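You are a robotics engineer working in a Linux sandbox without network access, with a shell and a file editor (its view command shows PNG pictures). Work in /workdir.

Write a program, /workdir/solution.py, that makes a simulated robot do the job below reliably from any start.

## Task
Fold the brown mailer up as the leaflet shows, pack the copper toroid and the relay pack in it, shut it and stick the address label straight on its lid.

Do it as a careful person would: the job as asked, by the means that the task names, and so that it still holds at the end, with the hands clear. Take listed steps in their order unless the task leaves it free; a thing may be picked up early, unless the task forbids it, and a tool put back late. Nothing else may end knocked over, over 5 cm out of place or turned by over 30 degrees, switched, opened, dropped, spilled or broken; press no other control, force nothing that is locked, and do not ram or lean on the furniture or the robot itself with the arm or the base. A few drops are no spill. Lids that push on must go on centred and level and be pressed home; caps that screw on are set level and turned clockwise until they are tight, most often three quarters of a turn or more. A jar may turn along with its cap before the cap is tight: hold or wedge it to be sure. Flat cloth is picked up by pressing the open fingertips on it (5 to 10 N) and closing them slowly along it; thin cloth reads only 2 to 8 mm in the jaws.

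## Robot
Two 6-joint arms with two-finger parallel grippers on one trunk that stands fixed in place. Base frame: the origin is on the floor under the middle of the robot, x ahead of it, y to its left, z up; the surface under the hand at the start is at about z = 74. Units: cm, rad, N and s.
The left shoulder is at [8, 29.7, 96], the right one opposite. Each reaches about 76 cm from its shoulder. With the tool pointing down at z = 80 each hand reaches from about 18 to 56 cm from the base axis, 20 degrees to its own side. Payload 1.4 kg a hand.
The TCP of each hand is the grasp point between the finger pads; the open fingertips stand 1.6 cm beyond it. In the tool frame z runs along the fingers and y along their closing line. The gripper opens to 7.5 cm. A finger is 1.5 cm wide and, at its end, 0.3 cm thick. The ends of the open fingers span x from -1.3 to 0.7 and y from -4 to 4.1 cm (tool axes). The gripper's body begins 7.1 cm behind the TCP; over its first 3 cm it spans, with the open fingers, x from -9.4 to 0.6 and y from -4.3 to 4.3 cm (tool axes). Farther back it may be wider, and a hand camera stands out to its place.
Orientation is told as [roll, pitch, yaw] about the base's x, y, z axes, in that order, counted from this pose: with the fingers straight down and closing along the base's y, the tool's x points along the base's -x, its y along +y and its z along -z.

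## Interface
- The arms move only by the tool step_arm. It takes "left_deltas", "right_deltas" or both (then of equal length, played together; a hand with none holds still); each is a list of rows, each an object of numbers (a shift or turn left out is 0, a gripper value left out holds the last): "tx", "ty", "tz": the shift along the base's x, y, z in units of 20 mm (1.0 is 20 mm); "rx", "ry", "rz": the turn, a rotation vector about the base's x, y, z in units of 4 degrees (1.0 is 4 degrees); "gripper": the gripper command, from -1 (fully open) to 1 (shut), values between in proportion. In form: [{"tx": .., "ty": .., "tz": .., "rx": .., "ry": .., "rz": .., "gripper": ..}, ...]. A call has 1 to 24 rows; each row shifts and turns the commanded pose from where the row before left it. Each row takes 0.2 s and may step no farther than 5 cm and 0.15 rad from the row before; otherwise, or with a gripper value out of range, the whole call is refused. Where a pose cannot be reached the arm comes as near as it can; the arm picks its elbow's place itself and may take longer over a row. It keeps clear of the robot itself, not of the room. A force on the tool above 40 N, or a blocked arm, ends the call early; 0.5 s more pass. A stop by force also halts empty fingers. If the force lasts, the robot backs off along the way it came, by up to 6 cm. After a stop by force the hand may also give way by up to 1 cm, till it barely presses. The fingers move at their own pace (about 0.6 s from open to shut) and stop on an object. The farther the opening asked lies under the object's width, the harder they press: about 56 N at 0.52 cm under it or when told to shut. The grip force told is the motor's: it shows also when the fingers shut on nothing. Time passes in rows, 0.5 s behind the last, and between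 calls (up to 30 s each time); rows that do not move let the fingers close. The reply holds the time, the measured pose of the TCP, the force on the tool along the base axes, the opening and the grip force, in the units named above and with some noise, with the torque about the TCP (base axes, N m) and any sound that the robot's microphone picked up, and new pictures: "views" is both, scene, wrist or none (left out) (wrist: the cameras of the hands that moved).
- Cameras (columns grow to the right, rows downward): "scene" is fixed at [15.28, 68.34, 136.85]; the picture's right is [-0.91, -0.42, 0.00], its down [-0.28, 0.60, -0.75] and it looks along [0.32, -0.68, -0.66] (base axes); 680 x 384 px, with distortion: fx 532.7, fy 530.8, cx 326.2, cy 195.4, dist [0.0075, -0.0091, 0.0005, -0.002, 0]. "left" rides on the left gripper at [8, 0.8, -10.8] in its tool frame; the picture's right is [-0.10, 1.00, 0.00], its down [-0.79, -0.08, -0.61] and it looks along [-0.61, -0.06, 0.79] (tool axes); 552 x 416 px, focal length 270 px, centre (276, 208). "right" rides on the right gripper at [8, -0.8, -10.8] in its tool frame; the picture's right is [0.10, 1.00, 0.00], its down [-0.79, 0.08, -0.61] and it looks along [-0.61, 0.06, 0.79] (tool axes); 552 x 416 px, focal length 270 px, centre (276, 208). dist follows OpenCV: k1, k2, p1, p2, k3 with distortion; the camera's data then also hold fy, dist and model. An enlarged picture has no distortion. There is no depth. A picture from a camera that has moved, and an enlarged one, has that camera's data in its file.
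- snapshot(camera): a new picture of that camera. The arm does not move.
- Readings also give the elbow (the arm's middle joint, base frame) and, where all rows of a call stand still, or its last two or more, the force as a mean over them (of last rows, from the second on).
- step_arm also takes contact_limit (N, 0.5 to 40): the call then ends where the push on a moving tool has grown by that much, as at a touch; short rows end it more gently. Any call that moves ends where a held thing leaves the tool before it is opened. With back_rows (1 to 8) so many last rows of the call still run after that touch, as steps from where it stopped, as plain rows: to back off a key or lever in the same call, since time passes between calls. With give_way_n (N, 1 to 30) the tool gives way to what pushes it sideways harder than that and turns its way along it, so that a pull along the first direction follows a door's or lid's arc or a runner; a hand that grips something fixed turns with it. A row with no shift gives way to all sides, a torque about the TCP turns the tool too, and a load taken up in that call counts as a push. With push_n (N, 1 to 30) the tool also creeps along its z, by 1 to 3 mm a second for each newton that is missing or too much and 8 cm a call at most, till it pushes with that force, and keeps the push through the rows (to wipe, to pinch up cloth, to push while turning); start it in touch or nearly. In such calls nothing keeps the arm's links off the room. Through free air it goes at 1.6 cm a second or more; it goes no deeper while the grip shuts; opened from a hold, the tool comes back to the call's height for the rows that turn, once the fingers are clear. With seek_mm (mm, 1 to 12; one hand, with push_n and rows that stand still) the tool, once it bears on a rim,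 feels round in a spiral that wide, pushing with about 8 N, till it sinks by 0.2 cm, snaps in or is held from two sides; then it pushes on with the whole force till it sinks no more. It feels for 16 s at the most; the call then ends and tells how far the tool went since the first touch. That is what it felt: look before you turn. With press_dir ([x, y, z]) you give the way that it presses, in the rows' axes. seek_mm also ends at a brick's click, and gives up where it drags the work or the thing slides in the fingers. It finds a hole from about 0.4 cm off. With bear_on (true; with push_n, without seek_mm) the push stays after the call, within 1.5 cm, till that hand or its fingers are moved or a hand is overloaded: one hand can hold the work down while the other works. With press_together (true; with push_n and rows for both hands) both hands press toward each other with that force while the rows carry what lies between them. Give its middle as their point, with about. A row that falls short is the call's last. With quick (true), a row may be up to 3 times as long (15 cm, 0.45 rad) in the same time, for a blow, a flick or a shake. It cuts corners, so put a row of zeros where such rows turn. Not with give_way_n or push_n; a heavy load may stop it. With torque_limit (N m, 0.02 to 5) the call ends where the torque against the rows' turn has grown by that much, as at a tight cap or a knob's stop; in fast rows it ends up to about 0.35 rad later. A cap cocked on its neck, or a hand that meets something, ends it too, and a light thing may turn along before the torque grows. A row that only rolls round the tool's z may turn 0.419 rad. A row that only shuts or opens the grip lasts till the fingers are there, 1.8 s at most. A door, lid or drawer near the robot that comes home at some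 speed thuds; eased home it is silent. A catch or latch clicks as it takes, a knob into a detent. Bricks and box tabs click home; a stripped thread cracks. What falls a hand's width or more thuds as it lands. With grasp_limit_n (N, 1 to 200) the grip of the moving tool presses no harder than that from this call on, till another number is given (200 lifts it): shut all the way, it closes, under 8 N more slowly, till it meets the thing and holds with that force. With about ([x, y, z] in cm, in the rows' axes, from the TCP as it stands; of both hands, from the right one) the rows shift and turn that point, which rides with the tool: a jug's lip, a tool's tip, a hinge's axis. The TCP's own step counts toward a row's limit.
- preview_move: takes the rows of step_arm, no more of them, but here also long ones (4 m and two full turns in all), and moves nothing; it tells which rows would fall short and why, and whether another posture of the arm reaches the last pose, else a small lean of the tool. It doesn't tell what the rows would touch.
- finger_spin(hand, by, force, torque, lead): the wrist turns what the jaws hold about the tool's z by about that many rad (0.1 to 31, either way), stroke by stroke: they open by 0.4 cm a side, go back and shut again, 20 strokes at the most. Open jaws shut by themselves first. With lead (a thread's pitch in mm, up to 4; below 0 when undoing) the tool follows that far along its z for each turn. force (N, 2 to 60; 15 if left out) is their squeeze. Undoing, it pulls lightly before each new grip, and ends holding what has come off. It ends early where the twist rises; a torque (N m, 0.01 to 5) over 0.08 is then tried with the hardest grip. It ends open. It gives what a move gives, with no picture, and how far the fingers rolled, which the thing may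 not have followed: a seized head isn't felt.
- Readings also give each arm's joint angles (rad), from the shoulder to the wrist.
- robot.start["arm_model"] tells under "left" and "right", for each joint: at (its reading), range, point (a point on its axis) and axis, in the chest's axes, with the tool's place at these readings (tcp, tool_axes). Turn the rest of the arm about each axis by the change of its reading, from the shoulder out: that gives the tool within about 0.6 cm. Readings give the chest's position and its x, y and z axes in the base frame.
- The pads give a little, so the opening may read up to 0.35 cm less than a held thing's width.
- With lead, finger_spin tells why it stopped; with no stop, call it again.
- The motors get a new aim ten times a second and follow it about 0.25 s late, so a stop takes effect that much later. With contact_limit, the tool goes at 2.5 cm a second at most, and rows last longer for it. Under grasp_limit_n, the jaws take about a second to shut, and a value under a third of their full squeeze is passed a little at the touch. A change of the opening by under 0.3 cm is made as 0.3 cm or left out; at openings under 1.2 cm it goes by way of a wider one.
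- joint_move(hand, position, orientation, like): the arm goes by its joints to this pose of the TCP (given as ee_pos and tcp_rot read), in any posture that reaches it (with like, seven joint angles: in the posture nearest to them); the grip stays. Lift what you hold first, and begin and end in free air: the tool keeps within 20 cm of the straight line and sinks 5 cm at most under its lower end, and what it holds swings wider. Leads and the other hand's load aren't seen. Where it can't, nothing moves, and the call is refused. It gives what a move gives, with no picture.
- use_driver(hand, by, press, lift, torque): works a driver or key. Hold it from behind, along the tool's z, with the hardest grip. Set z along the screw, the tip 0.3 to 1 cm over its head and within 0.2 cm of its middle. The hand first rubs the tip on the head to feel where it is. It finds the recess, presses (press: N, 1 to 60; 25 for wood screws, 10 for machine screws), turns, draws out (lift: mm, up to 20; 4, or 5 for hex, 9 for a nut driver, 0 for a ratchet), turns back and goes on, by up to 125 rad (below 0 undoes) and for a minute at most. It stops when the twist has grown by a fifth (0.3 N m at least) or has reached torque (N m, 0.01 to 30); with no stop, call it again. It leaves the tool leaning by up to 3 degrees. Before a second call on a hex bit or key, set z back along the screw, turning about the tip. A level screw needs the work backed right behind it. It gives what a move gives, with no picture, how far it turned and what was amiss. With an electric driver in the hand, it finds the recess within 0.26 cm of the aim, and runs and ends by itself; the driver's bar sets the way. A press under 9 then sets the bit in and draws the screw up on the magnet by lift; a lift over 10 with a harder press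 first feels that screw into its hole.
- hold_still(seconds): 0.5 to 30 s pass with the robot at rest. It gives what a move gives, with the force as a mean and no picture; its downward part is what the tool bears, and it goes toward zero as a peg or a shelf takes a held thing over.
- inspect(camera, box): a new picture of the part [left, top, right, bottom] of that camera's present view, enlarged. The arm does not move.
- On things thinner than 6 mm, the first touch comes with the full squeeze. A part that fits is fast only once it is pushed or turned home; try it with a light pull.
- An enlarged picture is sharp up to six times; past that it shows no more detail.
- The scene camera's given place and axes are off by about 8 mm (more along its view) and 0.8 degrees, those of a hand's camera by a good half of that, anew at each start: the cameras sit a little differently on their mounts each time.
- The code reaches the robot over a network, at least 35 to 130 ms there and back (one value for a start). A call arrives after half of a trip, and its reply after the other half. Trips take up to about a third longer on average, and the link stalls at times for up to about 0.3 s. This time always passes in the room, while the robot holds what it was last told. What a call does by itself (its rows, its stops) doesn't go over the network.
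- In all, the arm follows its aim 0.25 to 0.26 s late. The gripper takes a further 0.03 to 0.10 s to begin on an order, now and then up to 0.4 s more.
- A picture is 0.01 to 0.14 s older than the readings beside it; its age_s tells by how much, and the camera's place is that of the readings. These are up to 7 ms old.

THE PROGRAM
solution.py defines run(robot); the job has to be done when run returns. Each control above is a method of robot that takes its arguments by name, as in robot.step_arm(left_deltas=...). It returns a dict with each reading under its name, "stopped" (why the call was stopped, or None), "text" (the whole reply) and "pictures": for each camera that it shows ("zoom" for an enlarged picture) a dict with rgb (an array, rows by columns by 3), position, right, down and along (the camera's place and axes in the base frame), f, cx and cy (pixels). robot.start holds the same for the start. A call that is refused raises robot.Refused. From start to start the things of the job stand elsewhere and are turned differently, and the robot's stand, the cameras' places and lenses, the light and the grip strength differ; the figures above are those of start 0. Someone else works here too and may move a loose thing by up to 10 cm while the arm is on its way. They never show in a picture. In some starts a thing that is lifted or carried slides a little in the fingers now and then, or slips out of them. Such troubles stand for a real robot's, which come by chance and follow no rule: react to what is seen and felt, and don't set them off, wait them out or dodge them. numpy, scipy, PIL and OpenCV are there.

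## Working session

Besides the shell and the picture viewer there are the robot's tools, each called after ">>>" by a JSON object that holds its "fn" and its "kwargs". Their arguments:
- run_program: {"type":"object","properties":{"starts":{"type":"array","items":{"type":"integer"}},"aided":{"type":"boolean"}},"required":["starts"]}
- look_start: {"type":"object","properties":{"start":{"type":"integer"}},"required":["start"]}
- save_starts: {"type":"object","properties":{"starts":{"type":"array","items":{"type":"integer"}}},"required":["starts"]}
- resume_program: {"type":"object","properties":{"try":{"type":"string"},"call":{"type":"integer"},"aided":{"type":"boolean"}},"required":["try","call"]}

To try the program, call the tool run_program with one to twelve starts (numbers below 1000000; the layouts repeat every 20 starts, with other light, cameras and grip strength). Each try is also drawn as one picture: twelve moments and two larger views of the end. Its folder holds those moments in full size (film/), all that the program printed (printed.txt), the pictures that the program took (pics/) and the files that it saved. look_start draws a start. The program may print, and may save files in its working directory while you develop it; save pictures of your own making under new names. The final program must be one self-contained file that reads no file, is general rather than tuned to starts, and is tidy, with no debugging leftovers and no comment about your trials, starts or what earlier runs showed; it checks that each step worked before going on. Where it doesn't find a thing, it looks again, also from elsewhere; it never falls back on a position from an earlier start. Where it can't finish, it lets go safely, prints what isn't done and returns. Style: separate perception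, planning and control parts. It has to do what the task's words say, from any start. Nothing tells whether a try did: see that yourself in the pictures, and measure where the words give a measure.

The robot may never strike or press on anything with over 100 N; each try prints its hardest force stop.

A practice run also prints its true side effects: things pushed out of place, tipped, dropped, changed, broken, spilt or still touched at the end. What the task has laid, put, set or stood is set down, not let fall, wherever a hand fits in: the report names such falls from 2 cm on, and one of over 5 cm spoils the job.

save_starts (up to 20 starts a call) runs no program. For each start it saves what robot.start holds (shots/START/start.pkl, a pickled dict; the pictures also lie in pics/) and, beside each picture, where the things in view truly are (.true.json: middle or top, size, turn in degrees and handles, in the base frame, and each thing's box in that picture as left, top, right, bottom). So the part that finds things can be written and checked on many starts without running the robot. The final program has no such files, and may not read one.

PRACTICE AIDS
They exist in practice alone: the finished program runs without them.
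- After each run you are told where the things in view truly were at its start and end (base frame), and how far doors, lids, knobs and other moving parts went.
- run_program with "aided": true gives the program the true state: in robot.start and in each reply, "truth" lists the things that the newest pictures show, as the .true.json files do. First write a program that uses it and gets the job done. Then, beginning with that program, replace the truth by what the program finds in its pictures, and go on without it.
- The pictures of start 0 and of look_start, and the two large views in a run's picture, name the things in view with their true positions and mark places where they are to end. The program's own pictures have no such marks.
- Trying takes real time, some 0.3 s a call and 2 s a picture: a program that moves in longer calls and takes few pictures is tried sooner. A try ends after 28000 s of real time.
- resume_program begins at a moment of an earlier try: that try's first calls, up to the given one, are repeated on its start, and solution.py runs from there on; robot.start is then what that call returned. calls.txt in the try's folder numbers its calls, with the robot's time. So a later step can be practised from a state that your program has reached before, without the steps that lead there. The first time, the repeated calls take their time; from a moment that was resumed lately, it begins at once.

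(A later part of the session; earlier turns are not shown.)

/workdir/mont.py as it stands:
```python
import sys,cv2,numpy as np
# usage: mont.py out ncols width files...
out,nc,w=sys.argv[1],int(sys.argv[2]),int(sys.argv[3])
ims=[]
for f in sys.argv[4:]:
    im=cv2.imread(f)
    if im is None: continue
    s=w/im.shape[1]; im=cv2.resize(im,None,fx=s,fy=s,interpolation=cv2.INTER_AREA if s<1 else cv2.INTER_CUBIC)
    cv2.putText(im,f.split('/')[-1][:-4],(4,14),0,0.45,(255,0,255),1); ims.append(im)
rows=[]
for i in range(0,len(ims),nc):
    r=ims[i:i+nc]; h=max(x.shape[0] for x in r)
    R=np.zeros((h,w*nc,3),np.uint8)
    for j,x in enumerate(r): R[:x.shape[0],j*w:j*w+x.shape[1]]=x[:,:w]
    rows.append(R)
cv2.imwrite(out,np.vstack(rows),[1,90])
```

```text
truly, parts that move: brown mailer right front ear turns from 90 (shut) to 0 (open) degrees: -0 at the start, -0 to -0 on the way, -0 at the end; brown mailer right outer wall turns from 90 (shut) to 0 (open) degrees: -0 at the start, -0 to -0 on the way, -0 at the end; brown mailer right wall top turns from 90 (shut) to 0 (open) degrees: -0 at the start, -0 to -0 on the way, -0 at the end; brown mailer right inner wall turns from 90 (shut) to 0 (open) degrees: -0 at the start, -0 to -0 on the way, -0 at the end; brown mailer front wall turns from 90 (shut) to 0 (open) degrees: 0 at the start, 0 to 0 on the way, 0 at the end; brown mailer right back ear turns from 90 (shut) to 0 (open) degrees: 0 at the start, 0 to 0 on the way, 0 at the end; brown mailer back wall turns from 90 (shut) to 0 (open) degrees: -0 at the start, -0 to -0 on the way, -0 at the end; brown mailer right lid wing turns from 90 (shut) to 0 (open) degrees: 0 at the start, 0 to 0 on the way, 0 at the end

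start 121: the program ran to its end; ended at 90 s after 64 calls; force stops 0; side effects: order label is still touched; picture: runs/136_start121/film.png
truly, at the start (base frame, cm): brown mailer middle [36.0, -9.8, 74.1], turned 124.0 degrees; copper toroid middle [37.2, 8.5, 74.8], turned -155.0 degrees; brown mailer inside top [35.7, -10.0, 74.3], turned 124.0 degrees; relay pack middle [46.8, 29.0, 74.8], turned 97.0 degrees; address label middle [36.9, -48.6, 81.6], turned -89.0 degrees; brown mailer left back ear middle [36.0, -22.5, 74.1], turned to 0.0 degrees (shut 90.0, open 0.0); brown mailer left lid wing middle [29.5, -26.0, 74.1], turned to 0.0 degrees (shut 90.0, open 0.0); brown mailer left outer wall middle [42.6, -19.4, 74.1], turned to -0.0 degrees (shut 90.0, open 0.0); brown mailer left wall top middle [44.4, -22.0, 74.1], turned to -0.0 degrees (shut 90.0, open 0.0); brown mailer left inner wall middle [46.1, -24.5, 74.1], turned to -0.0 degrees (shut 90.0, open 0.0); brown mailer back wall middle [30.0, -13.9, 74.1], turned to -0.0 degrees (shut 90.0, open 0.0); brown mailer lid middle [24.0, -18.0, 74.1], turned to -0.0 degrees (shut 90.0, open 0.0); brown mailer right inner wall middle [26.0, 4.9, 74.1], turned to 0.0 degrees (shut 90.0, open 0.0); brown mailer right front ear middle [36.1, 2.9, 74.1], turned to -0.0 degrees (shut 90.0, open 0.0); brown mailer right wall top middle [27.7, 2.4, 74.1], turned to -0.0 degrees (shut 90.0, open 0.0); brown mailer right outer wall middle [29.5, -0.2, 74.1], turned to -0.0 degrees (shut 90.0, open 0.0)
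truly, at the end (base frame, cm): brown mailer middle [36.0, -9.8, 74.1], turned 124.0 degrees; copper toroid middle [37.2, 8.5, 74.8], turned -155.0 degrees; brown mailer inside top [35.7, -10.0, 74.3], turned 124.0 degrees; relay pack middle [46.8, 29.0, 74.8], turned 97.0 degrees; address label middle [35.4, -48.4, 82.0], turned -90.0 degrees; label feeder middle [41.1, -48.4, 77.7], turned -90.0 degrees; brown mailer left lid wing middle [29.5, -26.0, 74.1], turned to 0.0 degrees (shut 90.0, open 0.0); brown mailer left back ear middle [36.0, -22.5, 74.1], turned to 0.0 degrees (shut 90.0, open 0.0); brown mailer left inner wall middle [46.1, -24.5, 74.1], turned to -0.0 degrees (shut 90.0, open 0.0); brown mailer left wall top middle [44.4, -22.0, 74.1], turned to -0.0 degrees (shut 90.0, open 0.0); brown mailer tuck flap middle [18.4, -21.8, 74.1], turned to -0.0 degrees (shut 90.0, open 0.0); brown mailer left outer wall middle [42.6, -19.4, 74.1], turned to -0.0 degrees (shut 90.0, open 0.0); brown mailer lid middle [24.0, -18.0, 74.1], turned to -0.0 degrees (shut 90.0, open 0.0); brown mailer right inner wall middle [26.0, 4.9, 74.1], turned to 0.0 degrees (shut 90.0, open 0.0); brown mailer right front ear middle [36.1, 2.9, 74.1], turned to -0.0 degrees (shut 90.0, open 0.0); brown mailer right wall top middle [27.7, 2.4, 74.1], turned to -0.0 degrees (shut 90.0, open 0.0)
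truly, parts that move: brown mailer left back ear turns from 90 (shut) to 0 (open) degrees: 0 at the start, 0 to 0 on the way, 0 at the end; brown mailer left lid wing turns from 90 (shut) to 0 (open) degrees: 0 at the start, 0 to 0 on the way, 0 at the end; brown mailer left outer wall turns from 90 (shut) to 0 (open) degrees: -0 at the start, -0 to -0 on the way, -0 at the end; brown mailer left wall top turns from 90 (shut) to 0 (open) degrees: -0 at the start, -0 to -0 on the way, -0 at the end; brown mailer left inner wall turns from 90 (shut) to 0 (open) degrees: -0 at the start, -0 to -0 on the way, -0 at the end; brown mailer back wall turns from 90 (shut) to 0 (open) degrees: -0 at the start, -0 to -0 on the way, -0 at the end; brown mailer lid turns from 90 (shut) to 0 (open) degrees: -0 at the start, -0 to -0 on the way, -0 at the end; brown mailer right inner wall turns from 90 (shut) to 0 (open) degrees: 0 at the start, 0 to 0 on the way, 0 at the end

start 123: the program ran to its end; ended at 92 s after 68 calls; force stops 0; side effects: order label is still touched; picture: runs/136_start123/film.png
truly, at the start (base frame, cm): brown mailer middle [33.1, -7.2, 74.1], turned -93.0 degrees; copper toroid middle [49.9, 7.8, 74.8], turned 71.0 degrees; brown mailer inside top [33.5, -7.2, 74.3], turned -93.0 degrees; relay pack middle [60.4, 19.8, 74.8], turned -178.0 degrees; address label middle [42.9, -42.1, 81.6], turned -123.0 degrees; brown mailer right wall top middle [32.4, -22.0, 74.1], turned to -0.0 degrees (shut 90.0, open 0.0); brown mailer right outer wall middle [32.5, -18.9, 74.1], turned to -0.0 degrees (shut 90.0, open 0.0); brown mailer right inner wall middle [32.2, -25.0, 74.1], turned to 0.0 degrees (shut 90.0, open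 0.0); brown mailer right back ear middle [39.8, -18.0, 74.1], turned to 0.0 degrees (shut 90.0, open 0.0); brown mailer right front ear middle [25.4, -17.3, 74.1], turned to -0.0 degrees (shut 90.0, open 0.0); brown mailer right lid wing middle [47.1, -17.7, 74.1], turned to 0.0 degrees (shut 90.0, open 0.0); brown mailer back wall middle [40.5, -7.6, 74.1], turned to -0.0 degrees (shut 90.0, open 0.0); brown mailer front wall middle [25.8, -6.8, 74.1], turned to -0.0 degrees (shut 90.0, open 0.0); brown mailer lid middle [47.7, -8.0, 74.1], turned to -0.0 degrees (shut 90.0, open 0.0); label feeder middle [47.6, -45.3, 77.7], turned -123.0 degrees; brown mailer tuck flap middle [54.5, -8.3, 74.1], turned to -0.0 degrees (shut 90.0, open 0.0)
truly, at the end (base frame, cm): brown mailer middle [33.1, -7.2, 74.1], turned -93.0 degrees; copper toroid middle [49.9, 7.8, 74.8], turned 71.0 degrees; brown mailer inside top [33.5, -7.2, 74.3], turned -93.0 degrees; relay pack middle [60.4, 19.8, 74.8], turned -178.0 degrees; address label middle [41.8, -41.4, 82.0], turned -123.0 degrees; label feeder middle [46.6, -44.6, 77.7], turned -123.0 degrees; brown mailer right inner wall middle [32.2, -25.0, 74.1], turned to 0.0 degrees (shut 90.0, open 0.0); brown mailer right wall top middle [32.4, -22.0, 74.1], turned to -0.0 degrees (shut 90.0, open 0.0); brown mailer right back ear middle [39.8, -18.0, 74.1], turned to 0.0 degrees (shut 90.0, open 0.0); brown mailer right outer wall middle [32.5, -18.9, 74.1], turned to -0.0 degrees (shut 90.0, open 0.0); brown mailer right lid wing middle [47.1, -17.7, 74.1], turned to 0.0 degrees (shut 90.0, open 0.0); brown mailer left inner wall middle [34.1, 10.6, 74.1], turned to -0.0 degrees (shut 90.0, open 0.0); brown mailer right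 front ear middle [25.4, -17.3, 74.1], turned to -0.0 degrees (shut 90.0, open 0.0); brown mailer left wall top middle [33.9, 7.5, 74.1], turned to -0.0 degrees (shut 90.0, open 0.0); brown mailer left outer wall middle [33.7, 4.4, 74.1], turned to -0.0 degrees (shut 90.0, open 0.0); brown mailer left back ear middle [40.9, 2.8, 74.1], turned to 0.0 degrees (shut 90.0, open 0.0)
truly, parts that move: brown mailer right wall top turns from 90 (shut) to 0 (open) degrees: -0 at the start, -0 to -0 on the way, -0 at the end; brown mailer right outer wall turns from 90 (shut) to 0 (open) degrees: -0 at the start, -0 to -0 on the way, -0 at the end; brown mailer right inner wall turns from 90 (shut) to 0 (open) degrees: 0 at the start, 0 to 0 on the way, 0 at the end; brown mailer right back ear turns from 90 (shut) to 0 (open) degrees: 0 at the start, 0 to 0 on the way, 0 at the end; brown mailer right front ear turns from 90 (shut) to 0 (open) degrees: -0 at the start, -0 to -0 on the way, -0 at the end; brown mailer right lid wing turns from 90 (shut) to 0 (open) degrees: 0 at the start, 0 to 0 on the way, 0 at the end; brown mailer back wall turns from 90 (shut) to 0 (open) degrees: -0 at the start, -0 to -0 on the way, -0 at the end; brown mailer front wall turns from 90 (shut) to 0 (open) degrees: -0 at the start, -0 to -0 on the way, -0 at the end

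start 124: the program ran to its end; ended at 96 s after 73 calls; force stops 0; side effects: order label is still touched; picture: runs/136_start124/film.png
truly, at the start (base frame, cm): brown mailer middle [28.0, 1.7, 74.1], turned -69.0 degrees; copper toroid middle [41.0, 26.6, 74.8], turned -108.0 degrees; brown mailer inside top [28.4, 1.8, 74.3], turned -69.0 degrees; relay pack middle [39.5, 42.8, 74.8], turned -5.0 degrees; address label middle [45.9, -28.7, 81.6], turned -71.0 degrees; brown mailer right outer wall middle [32.2, -9.2, 74.1], turned to -0.0 degrees (shut 90.0, open 0.0); brown mailer right wall top middle [33.3, -12.1, 74.1], turned to -0.0 degrees (shut 90.0, open 0.0); brown mailer right inner wall middle [34.4, -15.0, 74.1], turned to -0.0 degrees (shut 90.0, open 0.0); brown mailer right front ear middle [25.0, -10.7, 74.1], turned to -0.0 degrees (shut 90.0, open 0.0); brown mailer right back ear middle [38.5, -5.5, 74.1], turned to 0.0 degrees (shut 90.0, open 0.0); brown mailer left lid wing middle [38.0, 15.9, 74.1], turned to 0.0 degrees (shut 90.0, open 0.0); brown mailer left back ear middle [30.9, 14.0, 74.1], turned to 0.0 degrees (shut 90.0, open 0.0); brown mailer left inner wall middle [21.5, 18.3, 74.1], turned to -0.0 degrees (shut 90.0, open 0.0); brown mailer left wall top middle [22.6, 15.4, 74.1], turned to -0.0 degrees (shut 90.0, open 0.0); brown mailer front wall middle [21.2, -1.0, 74.1], turned to 0.0 degrees (shut 90.0, open 0.0); brown mailer back wall middle [34.9, 4.3, 74.1], turned to -0.0 degrees (shut 90.0, open 0.0)
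truly, at the end (base frame, cm): brown mailer middle [28.0, 1.7, 74.1], turned -69.0 degrees; copper toroid middle [41.0, 26.6, 74.8], turned -108.0 degrees; brown mailer inside top [28.4, 1.8, 74.3], turned -69.0 degrees; relay pack middle [39.5, 42.8, 74.8], turned -5.0 degrees; address label middle [44.3, -29.2, 82.0], turned -72.0 degrees; label feeder middle [49.7, -27.4, 77.7], turned -72.0 degrees; brown mailer right inner wall middle [34.4, -15.0, 74.1], turned to -0.0 degrees (shut 90.0, open 0.0); brown mailer right wall top middle [33.3, -12.1, 74.1], turned to -0.0 degrees (shut 90.0, open 0.0); brown mailer left lid wing middle [38.0, 15.9, 74.1], turned to 0.0 degrees (shut 90.0, open 0.0); brown mailer right outer wall middle [32.2, -9.2, 74.1], turned to -0.0 degrees (shut 90.0, open 0.0); brown mailer left back ear middle [30.9, 14.0, 74.1], turned to 0.0 degrees (shut 90.0, open 0.0); brown mailer right back ear middle [38.5, -5.5, 74.1], turned to 0.0 degrees (shut 90.0, open 0.0); brown mailer right front ear middle [25.0, -10.7, 74.1], turned to -0.0 degrees (shut 90.0, open 0.0); brown mailer left inner wall middle [21.5, 18.3, 74.1], turned to -0.0 degrees (shut 90.0, open 0.0); brown mailer left wall top middle [22.6, 15.4, 74.1], turned to -0.0 degrees (shut 90.0, open 0.0); brown mailer left outer wall middle [23.8, 12.5, 74.1], turned to -0.0 degrees (shut 90.0, open 0.0)
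truly, parts that move: brown mailer right outer wall turns from 90 (shut) to 0 (open) degrees: -0 at the start, -0 to -0 on the way, -0 at the end; brown mailer right wall top turns from 90 (shut) to 0 (open) degrees: -0 at the start, -0 to -0 on the way, -0 at the end; brown mailer right inner wall turns from 90 (shut) to 0 (open) degrees: -0 at the start, -0 to -0 on the way, -0 at the end; brown mailer right front ear turns from 90 (shut) to 0 (open) degrees: -0 at the start, -0 to -0 on the way, -0 at the end; brown mailer right back ear turns from 90 (shut) to 0 (open) degrees: 0 at the start, 0 to 0 on the way, 0 at the end; brown mailer left lid wing turns from 90 (shut) to 0 (open) degrees: 0 at the start, 0 to 0 on the way, 0 at the end; brown mailer left back ear turns from 90 (shut) to 0 (open) degrees: 0 at the start, 0 to 0 on the way, 0 at the end; brown mailer left inner wall turns from 90 (shut) to 0 (open) degrees: -0 at the start, -0 to -0 on the way, -0 at the end

start 127: the program ran to its end; ended at 90 s after 66 calls; force stops 0; side effects: order label is still touched; picture: runs/136_start127/film.png
truly, at the start (base frame, cm): brown mailer middle [36.9, -14.9, 74.1], turned 33.0 degrees; copper toroid middle [31.6, 25.6, 74.8], turned -70.0 degrees; brown mailer inside top [36.7, -14.6, 74.3], turned 33.0 degrees; relay pack middle [42.2, 24.0, 74.8], turned -156.0 degrees; address label middle [40.9, -35.9, 81.6], turned -113.0 degrees; brown mailer left back ear middle [24.3, -14.6, 74.1], turned to 0.0 degrees (shut 90.0, open 0.0); brown mailer left outer wall middle [27.2, -21.3, 74.1], turned to -0.0 degrees (shut 90.0, open 0.0); brown mailer back wall middle [32.9, -8.8, 74.1], turned to -0.0 degrees (shut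 90.0, open 0.0); brown mailer tuck flap middle [25.3, 3.0, 74.1], turned to -0.0 degrees (shut 90.0, open 0.0); brown mailer left wall top middle [24.5, -23.0, 74.1], turned to -0.0 degrees (shut 90.0, open 0.0); brown mailer left lid wing middle [20.9, -8.0, 74.1], turned to 0.0 degrees (shut 90.0, open 0.0); brown mailer lid middle [29.0, -2.7, 74.1], turned to -0.0 degrees (shut 90.0, open 0.0); brown mailer left front ear middle [32.1, -26.7, 74.1], turned to -0.0 degrees (shut 90.0, open 0.0); brown mailer left inner wall middle [22.0, -24.6, 74.1], turned to -0.0 degrees (shut 90.0, open 0.0); brown mailer right lid wing middle [37.2, 2.5, 74.1], turned to 0.0 degrees (shut 90.0, open 0.0); brown mailer front wall middle [40.9, -21.1, 74.1], turned to 0.0 degrees (shut 90.0, open 0.0)
truly, at the end (base frame, cm): brown mailer middle [36.9, -14.9, 74.1], turned 33.0 degrees; copper toroid middle [31.6, 25.6, 74.8], turned -70.0 degrees; brown mailer inside top [36.7, -14.6, 74.3], turned 33.0 degrees; relay pack middle [42.2, 24.0, 74.8], turned -156.0 degrees; address label middle [39.7, -35.3, 82.0], turned -112.0 degrees; label feeder middle [45.0, -37.4, 77.7], turned -112.0 degrees; brown mailer left front ear middle [32.1, -26.7, 74.1], turned to -0.0 degrees (shut 90.0, open 0.0); brown mailer front wall middle [40.9, -21.1, 74.1], turned to 0.0 degrees (shut 90.0, open 0.0); brown mailer left outer wall middle [27.2, -21.3, 74.1], turned to -0.0 degrees (shut 90.0, open 0.0); brown mailer left wall top middle [24.5, -23.0, 74.1], turned to -0.0 degrees (shut 90.0, open 0.0); brown mailer left inner wall middle [22.0, -24.6, 74.1], turned to -0.0 degrees (shut 90.0, open 0.0); brown mailer right front ear middle [49.6, -15.3, 74.1], turned to -0.0 degrees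 (shut 90.0, open 0.0); brown mailer left back ear middle [24.3, -14.6, 74.1], turned to 0.0 degrees (shut 90.0, open 0.0); brown mailer back wall middle [32.9, -8.8, 74.1], turned to -0.0 degrees (shut 90.0, open 0.0); brown mailer right outer wall middle [46.7, -8.6, 74.1], turned to -0.0 degrees (shut 90.0, open 0.0); brown mailer right wall top middle [49.4, -6.9, 74.1], turned to -0.0 degrees (shut 90.0, open 0.0)
truly, parts that move: brown mailer left back ear turns from 90 (shut) to 0 (open) degrees: 0 at the start, 0 to 0 on the way, 0 at the end; brown mailer left outer wall turns from 90 (shut) to 0 (open) degrees: -0 at the start, -0 to -0 on the way, -0 at the end; brown mailer back wall turns from 90 (shut) to 0 (open) degrees: -0 at the start, -0 to -0 on the way, -0 at the end; brown mailer tuck flap turns from 90 (shut) to 0 (open) degrees: -0 at the start, -0 to -0 on the way, -0 at the end; brown mailer left wall top turns from 90 (shut) to 0 (open) degrees: -0 at the start, -0 to -0 on the way, -0 at the end; brown mailer left lid wing turns from 90 (shut) to 0 (open) degrees: 0 at the start, 0 to 0 on the way, 0 at the end; brown mailer lid turns from 90 (shut) to 0 (open) degrees: -0 at the start, -0 to -0 on the way, -0 at the end; brown mailer left front ear turns from 90 (shut) to 0 (open) degrees: -0 at the start, -0 to -0 on the way, -0 at the end

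start 131: the program ran to its end; ended at 73 s after 48 calls; force stops 0; side effects: none; picture: runs/136_start131/film.png
truly, at the start (base frame, cm): brown mailer middle [21.6, 0.2, 74.1], turned -94.0 degrees; copper toroid middle [52.8, 14.5, 74.8], turned -104.0 degrees; brown mailer inside top [22.0, 0.2, 74.3], turned -94.0 degrees; relay pack middle [43.4, 32.5, 74.8], turned -103.0 degrees; address label middle [43.9, -39.9, 81.6], turned -58.0 degrees; brown mailer left lid wing middle [36.8, 8.7, 74.1], turned to 0.0 degrees (shut 90.0, open 0.0); brown mailer left back ear middle [29.6, 10.0, 74.1], turned to 0.0 degrees (shut 90.0, open 0.0); brown mailer right lid wing middle [35.4, -10.6, 74.1], turned to 0.0 degrees (shut 90.0, open 0.0); brown mailer right back ear middle [28.0, -10.8, 74.1], turned to 0.0 degrees (shut 90.0, open 0.0); brown mailer left inner wall middle [23.0, 18.0, 74.1], turned to -0.0 degrees (shut 90.0, open 0.0); brown mailer left wall top middle [22.8, 14.9, 74.1], turned to -0.0 degrees (shut 90.0, open 0.0); brown mailer left outer wall middle [22.5, 11.8, 74.1], turned to -0.0 degrees (shut 90.0, open 0.0); brown mailer right outer wall middle [20.7, -11.4, 74.1], turned to -0.0 degrees (shut 90.0, open 0.0); brown mailer right wall top middle [20.5, -14.6, 74.1], turned to -0.0 degrees (shut 90.0, open 0.0); brown mailer lid middle [36.1, -0.9, 74.1], turned to -0.0 degrees (shut 90.0, open 0.0); brown mailer back wall middle [29.0, -0.4, 74.1], turned to -0.0 degrees (shut 90.0, open 0.0)
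truly, at the end (base frame, cm): brown mailer middle [21.6, 0.2, 74.1], turned -94.0 degrees; copper toroid middle [52.8, 14.5, 74.8], turned -104.0 degrees; brown mailer inside top [22.0, 0.2, 74.3], turned -94.0 degrees; relay pack middle [43.4, 32.5, 74.8], turned -103.0 degrees; address label middle [43.9, -39.9, 81.6], turned -58.0 degrees; label feeder middle [48.8, -36.9, 77.7], turned -58.0 degrees; brown mailer left inner wall middle [23.0, 18.0, 74.1], turned to -0.0 degrees (shut 90.0, open 0.0); brown mailer left wall top middle [22.8, 14.9, 74.1], turned to -0.0 degrees (shut 90.0, open 0.0); brown mailer left back ear middle [29.6, 10.0, 74.1], turned to 0.0 degrees (shut 90.0, open 0.0); brown mailer left lid wing middle [36.8, 8.7, 74.1], turned to 0.0 degrees (shut 90.0, open 0.0); brown mailer left outer wall middle [22.5, 11.8, 74.1], turned to -0.0 degrees (shut 90.0, open 0.0); brown mailer right inner wall middle [20.3, -17.6, 74.1], turned to -0.0 degrees (shut 90.0, open 0.0); brown mailer left front ear middle [15.3, 11.1, 74.1], turned to -0.0 degrees (shut 90.0, open 0.0); brown mailer right lid wing middle [35.4, -10.6, 74.1], turned to 0.0 degrees (shut 90.0, open 0.0); brown mailer right wall top middle [20.5, -14.6, 74.1], turned to -0.0 degrees (shut 90.0, open 0.0); brown mailer right back ear middle [28.0, -10.8, 74.1], turned to 0.0 degrees (shut 90.0, open 0.0)
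truly, parts that move: brown mailer left lid wing turns from 90 (shut) to 0 (open) degrees: 0 at the start, 0 to 0 on the way, 0 at the end; brown mailer left back ear turns from 90 (shut) to 0 (open) degrees: 0 at the start, 0 to 0 on the way, 0 at the end; brown mailer right lid wing turns from 90 (shut) to 0 (open) degrees: 0 at the start, 0 to 0 on the way, 0 at the end; brown mailer right back ear turns from 90 (shut) to 0 (open) degrees: 0 at the start, 0 to 0 on the way, 0 at the end; brown mailer left inner wall turns from 90 (shut) to 0 (open) degrees: -0 at the start, -0 to -0 on the way, -0 at the end; brown mailer left wall top turns from 90 (shut) to 0 (open) degrees: -0 at the start, -0 to -0 on the way, -0 at the end; brown mailer left outer wall turns from 90 (shut) to 0 (open) degrees: -0 at the start, -0 to -0 on the way, -0 at the end; brown mailer right outer wall turns from 90 (shut) to 0 (open) degrees: -0 at the start, -0 to -0 on the way, -0 at the end

start 135: the program ran to its end; ended at 93 s after 70 calls; force stops 0; side effects: order label is still touched; picture: runs/136_start135/film.png
truly, at the start (base frame, cm): brown mailer middle [34.5, -11.0, 74.1], turned -91.0 degrees; copper toroid middle [55.3, 6.2, 74.8], turned -60.0 degrees; brown mailer inside top [34.9, -11.0, 74.3], turned -91.0 degrees; relay pack middle [46.5, 23.6, 74.8], turned 26.0 degrees; brown mailer right outer wall middle [34.3, -22.6, 74.1], turned to -0.0 degrees (shut 90.0, open 0.0); brown mailer right wall top middle [34.2, -25.8, 74.1], turned to -0.0 degrees (shut 90.0, open 0.0); brown mailer right front ear middle [27.1, -21.3, 74.1], turned to -0.0 degrees (shut 90.0, open 0.0); brown mailer right inner wall middle [34.2, -28.8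, 74.1], turned to -0.0 degrees (shut 90.0, open 0.0); brown mailer right back ear middle [41.5, -21.5, 74.1], turned to 0.0 degrees (shut 90.0, open 0.0); brown mailer front wall middle [27.1, -10.9, 74.1], turned to 0.0 degrees (shut 90.0, open 0.0); brown mailer back wall middle [41.8, -11.1, 74.1], turned to -0.0 degrees (shut 90.0, open 0.0); brown mailer right lid wing middle [48.8, -20.9, 74.1], turned to 0.0 degrees (shut 90.0, open 0.0); brown mailer lid middle [49.0, -11.2, 74.1], turned to -0.0 degrees (shut 90.0, open 0.0); brown mailer left front ear middle [27.4, -0.4, 74.1], turned to -0.0 degrees (shut 90.0, open 0.0); brown mailer left outer wall middle [34.6, 0.7, 74.1], turned to -0.0 degrees (shut 90.0, open 0.0); brown mailer left back ear middle [41.8, -0.7, 74.1], turned to 0.0 degrees (shut 90.0, open 0.0)
truly, at the end (base frame, cm): brown mailer middle [34.5, -11.0, 74.1], turned -91.0 degrees; copper toroid middle [55.3, 6.2, 74.8], turned -60.0 degrees; brown mailer inside top [34.9, -11.0, 74.3], turned -91.0 degrees; relay pack middle [46.5, 23.6, 74.8], turned 26.0 degrees; address label middle [53.5, -36.2, 82.0], turned -60.0 degrees; label feeder middle [58.5, -33.3, 77.7], turned -60.0 degrees; brown mailer right lid wing middle [48.8, -20.9, 74.1], turned to 0.0 degrees (shut 90.0, open 0.0); brown mailer right back ear middle [41.5, -21.5, 74.1], turned to 0.0 degrees (shut 90.0, open 0.0); brown mailer right inner wall middle [34.2, -28.8, 74.1], turned to -0.0 degrees (shut 90.0, open 0.0); brown mailer right wall top middle [34.2, -25.8, 74.1], turned to -0.0 degrees (shut 90.0, open 0.0); brown mailer right outer wall middle [34.3, -22.6, 74.1], turned to -0.0 degrees (shut 90.0, open 0.0); brown mailer lid middle [49.0, -11.2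, 74.1], turned to -0.0 degrees (shut 90.0, open 0.0); brown mailer tuck flap middle [55.8, -11.3, 74.1], turned to -0.0 degrees (shut 90.0, open 0.0); brown mailer left inner wall middle [34.7, 6.9, 74.1], turned to -0.0 degrees (shut 90.0, open 0.0); brown mailer back wall middle [41.8, -11.1, 74.1], turned to -0.0 degrees (shut 90.0, open 0.0); brown mailer right front ear middle [27.1, -21.3, 74.1], turned to -0.0 degrees (shut 90.0, open 0.0)
truly, parts that move: brown mailer right outer wall turns from 90 (shut) to 0 (open) degrees: -0 at the start, -0 to -0 on the way, -0 at the end; brown mailer right wall top turns from 90 (shut) to 0 (open) degrees: -0 at the start, -0 to -0 on the way, -0 at the end; brown mailer right front ear turns from 90 (shut) to 0 (open) degrees: -0 at the start, -0 to -0 on the way, -0 at the end; brown mailer right inner wall turns from 90 (shut) to 0 (open) degrees: -0 at the start, -0 to -0 on the way, -0 at the end; brown mailer right back ear turns from 90 (shut) to 0 (open) degrees: 0 at the start, 0 to 0 on the way, 0 at the end; brown mailer front wall turns from 90 (shut) to 0 (open) degrees: 0 at the start, 0 to 0 on the way, 0 at the end; brown mailer back wall turns from 90 (shut) to 0 (open) degrees: -0 at the start, -0 to -0 on the way, -0 at the end; brown mailer right lid wing turns from 90 (shut) to 0 (open) degrees: 0 at the start, 0 to 0 on the way, 0 at the end

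start 137: the program ran to its end; ended at 92 s after 71 calls; force stops 0; side effects: order label is still touched; picture: runs/136_start137/film.png
truly, at the start (base frame, cm): brown mailer middle [32.1, 3.0, 74.1], turned -99.0 degrees; copper toroid middle [60.8, 12.6, 74.8], turned -39.0 degrees; brown mailer inside top [32.5, 3.0, 74.3], turned -99.0 degrees; relay pack middle [38.3, 34.7, 74.8], turned -48.0 degrees; address label middle [38.1, -37.2, 81.6], turned -107.0 degrees; brown mailer right outer wall middle [30.3, -8.5, 74.1], turned to -0.0 degrees (shut 90.0, open 0.0); brown mailer right wall top middle [29.9, -11.6, 74.1], turned to -0.0 degrees (shut 90.0, open 0.0); brown mailer left inner wall middle [34.8, 20.7, 74.1], turned to -0.0 degrees (shut 90.0, open 0.0); brown mailer left wall top middle [34.3, 17.7, 74.1], turned to -0.0 degrees (shut 90.0, open 0.0); brown mailer right inner wall middle [29.4, -14.6, 74.1], turned to -0.0 degrees (shut 90.0, open 0.0); brown mailer left outer wall middle [33.8, 14.6, 74.1], turned to -0.0 degrees (shut 90.0, open 0.0); brown mailer right back ear middle [37.6, -8.4, 74.1], turned to 0.0 degrees (shut 90.0, open 0.0); brown mailer right front ear middle [23.4, -6.2, 74.1], turned to -0.0 degrees (shut 90.0, open 0.0); brown mailer left front ear middle [26.6, 14.4, 74.1], turned to -0.0 degrees (shut 90.0, open 0.0); brown mailer left back ear middle [40.8, 12.3, 74.1], turned to 0.0 degrees (shut 90.0, open 0.0); brown mailer right lid wing middle [45.0, -8.7, 74.1], turned to 0.0 degrees (shut 90.0, open 0.0)
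truly, at the end (base frame, cm): brown mailer middle [32.1, 3.0, 74.1], turned -99.0 degrees; copper toroid middle [60.8, 12.6, 74.8], turned -39.0 degrees; brown mailer inside top [32.5, 3.0, 74.3], turned -99.0 degrees; relay pack middle [38.3, 34.7, 74.8], turned -48.0 degrees; address label middle [36.4, -37.2, 83.9], turned -110.0 degrees; label feeder middle [43.5, -38.9, 77.7], turned -107.0 degrees; brown mailer left inner wall middle [34.8, 20.7, 74.1], turned to -0.0 degrees (shut 90.0, open 0.0); brown mailer left wall top middle [34.3, 17.7, 74.1], turned to -0.0 degrees (shut 90.0, open 0.0); brown mailer right inner wall middle [29.4, -14.6, 74.1], turned to -0.0 degrees (shut 90.0, open 0.0); brown mailer left outer wall middle [33.8, 14.6, 74.1], turned to -0.0 degrees (shut 90.0, open 0.0); brown mailer right wall top middle [29.9, -11.6, 74.1], turned to -0.0 degrees (shut 90.0, open 0.0); brown mailer left back ear middle [40.8, 12.3, 74.1], turned to 0.0 degrees (shut 90.0, open 0.0); brown mailer left front ear middle [26.6, 14.4, 74.1], turned to -0.0 degrees (shut 90.0, open 0.0); brown mailer right outer wall middle [30.3, -8.5, 74.1], turned to -0.0 degrees (shut 90.0, open 0.0); brown mailer right back ear middle [37.6, -8.4, 74.1], turned to 0.0 degrees (shut 90.0, open 0.0); brown mailer left lid wing middle [47.9, 10.4, 74.1], turned to 0.0 degrees (shut 90.0, open 0.0)
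truly, parts that move: brown mailer right outer wall turns from 90 (shut) to 0 (open) degrees: -0 at the start, -0 to -0 on the way, -0 at the end; brown mailer right wall top turns from 90 (shut) to 0 (open) degrees: -0 at the start, -0 to -0 on the way, -0 at the end; brown mailer left inner wall turns from 90 (shut) to 0 (open) degrees: -0 at the start, -0 to -0 on the way, -0 at the end; brown mailer left wall top turns from 90 (shut) to 0 (open) degrees: -0 at the start, -0 to -0 on the way, -0 at the end; brown mailer right inner wall turns from 90 (shut) to 0 (open) degrees: -0 at the start, -0 to -0 on the way, -0 at the end; brown mailer left outer wall turns from 90 (shut) to 0 (open) degrees: -0 at the start, -0 to -0 on the way, -0 at the end; brown mailer right back ear turns from 90 (shut) to 0 (open) degrees: 0 at the start, 0 to 0 on the way, 0 at the end; brown mailer right front ear turns from 90 (shut) to 0 (open) degrees: -0 at the start, -0 to -0 on the way, -0 at the end
```

```bash
cd /workdir; for t in 125 126 137 131 135; do echo "== $t"; grep -E "plan|no peel|CRASH|Trouble|tip" runs/136_start$t/out.txt | cut -c1-190; done; python3 mont.py v/a.jpg 5 400 $(ls runs/136_start125/z*.jpg | sed -n '3p;5p;7p;9p;10p') $(ls runs/136_start137/z*.jpg | sed -n '3p;5p;7p;9p;10p') $(ls runs/136_start126/z*.jpg | sed -n '3p;5p;7p;9p;10p')
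```

```text
== 125
plan 1 [[1.0, 0.0, 0.0], [0.0, -0.42, 0.91], [0.0, -0.91, -0.42]]
  approach[48] tip [-0.17 -4.63  1.33] w 2.61 f [-3.5, 1.3, 2.3] m [0.02, -0.12, -0.1] L [47.5, -33.1, 81.6] -98.0 0 [81.5, 81.6] F [53.2, -33.9, 77.7] -98.0 
  in[50] tip [-0.09 -1.64  0.18] w 2.61 f [-2.8, 0.4, 4.0] m [0.03, -0.12, -0.04] L [47.5, -33.1, 81.6] -98.0 0 [81.5, 81.6] F [53.2, -33.9, 77.7] -98.0 
  open[52] tip [-0.07 -1.73 -0.08] w 2.61 f [-1.2, 1.1, 5.2] m [0.02, -0.1, -0.06] L [47.5, -33.1, 81.6] -98.0 0 [81.5, 81.6] F [53.2, -33.9, 77.7] -98.0 [12.0, 11.8, 7.5]
  shut[54] tip [-0.01 -1.87  0.47] w 0.03 f [-10.8, 3.1, 6.1] m [0.02, 0.02, -0.09] L [47.5, -33.1, 81.9] -98.0 0 [81.5, 82.2] F [53.2, -33.9, 77.7] -98.0 
  shut[56] tip [-0.02 -1.86  0.48] w 0.03 f [-9.9, 3.4, 5.6] m [0.04, -0.06, -0.14] L [47.5, -33.1, 81.9] -98.0 0 [81.5, 82.2] F [53.2, -33.9, 77.7] -98.0 
  side[58] tip [ 0.05 -1.88  0.47] w 0.03 f [-3.1, 4.0, -3.1] m [0.0, -0.07, -0.22] L [47.5, -33.1, 81.9] -98.0 0 [81.5, 82.3] F [53.2, -33.9, 77.7] -98.0 
  side[60] tip [ 0.12 -1.86  0.57] w 0.03 f [-1.8, 5.8, -2.1] m [0.03, 0.13, -0.17] L [47.5, -33.1, 81.9] -98.0 0 [81.5, 82.3] F [53.2, -33.9, 77.7] -98.0 
  side[62] tip [ 0.14 -1.85  0.55] w 0.03 f [-2.2, 7.2, 1.0] m [-0.01, 0.07, -0.23] L [47.5, -33.1, 81.9] -98.0 0 [81.5, 82.3] F [53.2, -33.9, 77.7] -98.0 
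  side[64] tip [ 0.2  -1.83  0.53] w 0.03 f [-4.2, 8.6, 7.9] m [0.03, 0.14, -0.22] L [47.5, -33.1, 81.9] -98.0 0 [81.5, 82.3] F [53.2, -33.9, 77.7] -98.0 
  up[66] tip [-0.14 -3.34  0.72] w 0.03 f [11.9, -4.0, -12.9] m [0.02, 0.17, 0.23] L [46.1, -32.8, 82.0] -98.0 0 [81.5, 82.4] F [51.7, -33.6, 77.7] -98.0 
== 126
plan 1 [[1.0, 0.0, 0.0], [0.0, -0.42, 0.91], [0.0, -0.91, -0.42]]
  approach[44] tip [ 0.33 -4.64  1.57] w 2.60 f [-3.3, 0.2, 3.3] m [-0.09, -0.08, 0.06] L [59.3, -41.1, 81.6] -88.0 0 [81.5, 81.6] F [65.0, -40.8, 77.7] -88.0 
  in[46] tip [ 0.14 -1.72  0.17] w 2.60 f [-4.7, 0.0, 3.8] m [-0.08, -0.09, 0.14] L [59.3, -41.1, 81.6] -88.0 0 [81.5, 81.6] F [65.0, -40.8, 77.7] -88.0 
  open[48] tip [ 0.04 -1.74  0.07] w 2.60 f [-6.8, 1.0, 3.4] m [-0.12, -0.08, -0.03] L [59.3, -41.1, 81.6] -88.0 0 [81.5, 81.6] F [65.0, -40.8, 77.7] -88.0 [12.0, 11.8, 7.5]
  shut[50] tip [-0.12 -1.65  0.32] w 0.04 f [-11.5, 0.5, 8.1] m [0.05, 0.07, 0.14] L [59.4, -41.1, 81.9] -88.0 0 [81.5, 82.3] F [65.0, -40.8, 77.7] -88.0 
  shut[52] tip [-0.13 -1.65  0.32] w 0.04 f [-10.8, 0.8, 6.2] m [0.12, 0.17, 0.16] L [59.4, -41.1, 81.9] -88.0 0 [81.5, 82.3] F [65.0, -40.8, 77.7] -88.0 
  side[54] tip [-0.08 -1.67  0.37] w 0.04 f [-5.8, 2.6, -4.6] m [0.07, -0.08, -0.26] L [59.4, -41.1, 81.9] -88.0 0 [81.5, 82.3] F [65.0, -40.8, 77.7] -88.0 
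  side[56] tip [ 0.04 -1.66  0.37] w 0.04 f [-5.3, 4.8, -2.5] m [0.05, -0.08, -0.22] L [59.4, -41.1, 81.9] -88.0 0 [81.5, 82.3] F [65.0, -40.8, 77.7] -88.0 
  side[58] tip [ 0.08 -1.66  0.35] w 0.04 f [-10.8, 7.4, 6.1] m [0.08, -0.05, -0.2] L [59.4, -41.1, 81.9] -88.0 0 [81.5, 82.3] F [65.0, -40.8, 77.7] -88.0 
  side[60] tip [ 0.15 -1.63  0.3 ] w 0.04 f [-12.3, 6.7, 7.0] m [0.22, 0.0, -0.06] L [59.4, -41.1, 81.9] -88.0 0 [81.5, 82.4] F [65.0, -40.8, 77.7] -88.0 
  up[62] tip [-0.27 -2.99  2.27] w 0.04 f [5.0, -1.3, -6.3] m [0.05, -0.11, -0.01] L [57.8, -41.1, 83.4] -90.0 13 [82.6, 84.2] F [65.0, -40.8, 77.7] -88.0 
== 137
plan 1 [[0.93, 0.0, 0.37], [-0.34, -0.42, 0.84], [0.16, -0.91, -0.39]]
  approach[51] tip [-1.3  -4.45  1.2 ] w 2.60 f [-3.9, 0.9, 3.5] m [-0.09, 0.01, -0.02] L [38.1, -37.2, 81.6] -107.0 0 [81.5, 81.6] F [43.5, -38.9, 77.7] -107.0 
  in[53] tip [-0.13 -1.73  0.08] w 2.60 f [-3.6, 1.3, 4.5] m [-0.01, -0.02, -0.09] L [38.1, -37.2, 81.6] -107.0 0 [81.5, 81.6] F [43.5, -38.9, 77.7] -107.0 
  open[57] tip [ 0.1  -1.8  -0.14] w 2.60 f [-3.5, 1.3, 2.8] m [-0.06, 0.07, -0.06] L [38.1, -37.2, 81.6] -107.0 0 [81.5, 81.6] F [43.5, -38.9, 77.7] -107.0 [12.0, 11.8, 7.5]
  shut[59] tip [-0.08 -1.61  0.31] w 0.03 f [-3.9, 2.3, 3.3] m [0.05, -0.08, 0.08] L [38.1, -37.3, 81.9] -107.0 0 [81.5, 82.3] F [43.5, -38.9, 77.7] -107.0 
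  shut[61] tip [-0.08 -1.61  0.31] w 0.03 f [-4.0, 1.6, 4.0] m [0.07, -0.09, 0.15] L [38.1, -37.3, 81.9] -107.0 0 [81.5, 82.3] F [43.5, -38.9, 77.7] -107.0 
  side[63] tip [-0.   -1.61  0.31] w 0.03 f [0.8, 6.1, -8.3] m [-0.23, 0.01, -0.39] L [38.1, -37.3, 81.9] -107.0 0 [81.5, 82.4] F [43.5, -38.9, 77.7] -107.0 
  side[65] tip [ 0.92 -1.51  0.21] w 0.03 f [1.1, 2.5, 2.8] m [0.05, -0.04, 0.04] L [37.8, -38.3, 81.7] -109.0 14 [81.0, 82.4] F [43.5, -38.9, 77.7] -107.0 
  side[67] tip [ 1.61 -1.59  0.26] w 0.03 f [-0.1, 3.2, 2.0] m [-0.01, -0.03, -0.04] L [37.5, -38.9, 81.7] -109.0 15 [81.0, 82.4] F [43.5, -38.9, 77.7] -107.0 
  side[69] tip [ 2.26 -1.68  0.27] w 0.03 f [1.2, 2.3, 4.1] m [0.02, 0.04, -0.05] L [37.3, -39.5, 81.8] -109.0 15 [81.0, 82.5] F [43.5, -38.9, 77.7] -107.0 
  up[71] tip [ 0.21 -3.17  2.37] w 0.03 f [4.8, -1.4, -6.3] m [0.06, -0.02, 0.11] L [36.4, -37.2, 83.9] -110.0 11 [83.3, 84.4] F [43.5, -38.9, 77.7] -107.0 
== 131
plan -1 [[-1.0, 0.0, 0.0], [0.0, 0.42, 0.91], [0.0, 0.91, -0.42]]
CRASH Traceback (most recent call last):
    rig.travel({hand: plan.OPENING}, **{hand: w.label @ plan.viewing})
    raise Trouble("a hand was stopped")
<run_path>.Trouble: a hand was stopped
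== 135
plan -1 [[-1.0, 0.0, 0.0], [0.0, 0.42, 0.91], [0.0, 0.91, -0.42]]
  approach[50] tip [ 0.05 -4.75  1.33] w 2.61 f [-0.1, -1.0, 2.1] m [0.02, -0.1, 0.07] L [54.0, -36.1, 81.6] -58.0 0 [81.5, 81.6] F [58.8, -33.1, 77.7] -58.0 
  in[52] tip [ 0.31 -1.64  0.19] w 2.61 f [-5.5, 2.1, 2.8] m [0.01, -0.01, 0.08] L [54.0, -36.1, 81.6] -58.0 0 [81.5, 81.6] F [58.8, -33.1, 77.7] -58.0 
  open[56] tip [ 0.14 -1.67  0.02] w 2.61 f [-4.4, 1.0, 3.9] m [0.04, 0.05, 0.06] L [54.0, -36.1, 81.6] -58.0 0 [81.5, 81.6] F [58.8, -33.1, 77.7] -58.0 [12.0, 11.8, 7.5]
  shut[58] tip [ 0.2  -1.59  0.23] w 0.03 f [-5.7, 2.6, 4.7] m [-0.07, -0.03, -0.17] L [54.0, -36.1, 81.9] -58.0 0 [81.5, 82.3] F [58.8, -33.1, 77.7] -58.0 
  shut[60] tip [ 0.21 -1.59  0.25] w 0.03 f [-5.2, 1.8, 4.2] m [-0.09, -0.05, -0.1] L [54.0, -36.1, 81.9] -58.0 0 [81.5, 82.3] F [58.8, -33.1, 77.7] -58.0 
  side[62] tip [ 0.18 -1.55  0.29] w 0.03 f [6.7, -4.9, -5.6] m [0.21, 0.14, 0.21] L [54.0, -36.1, 81.9] -58.0 0 [81.5, 82.3] F [58.8, -33.1, 77.7] -58.0 
  side[64] tip [ 0.15 -1.52  0.33] w 0.03 f [7.2, -5.1, -5.3] m [0.2, 0.1, 0.05] L [54.0, -36.1, 81.9] -58.0 0 [81.5, 82.3] F [58.8, -33.1, 77.7] -58.0 
  side[66] tip [ 0.13 -1.5   0.34] w 0.03 f [8.9, -5.0, -6.8] m [0.19, 0.09, 0.0] L [54.0, -36.1, 81.9] -58.0 0 [81.5, 82.3] F [58.8, -33.1, 77.7] -58.0 
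  side[68] tip [ 0.07 -1.5   0.35] w 0.03 f [10.5, -5.3, -5.9] m [0.27, 0.15, 0.1] L [54.0, -36.1, 81.9] -59.0 0 [81.5, 82.3] F [58.8, -33.1, 77.7] -59.0 
  up[70] tip [ 0.03 -2.05  0.51] w 0.03 f [15.5, 1.9, -12.4] m [0.02, 0.12, -0.28] L [53.5, -36.2, 82.0] -60.0 0 [81.5, 82.4] F [58.5, -33.3, 77.7] -60.0 
```

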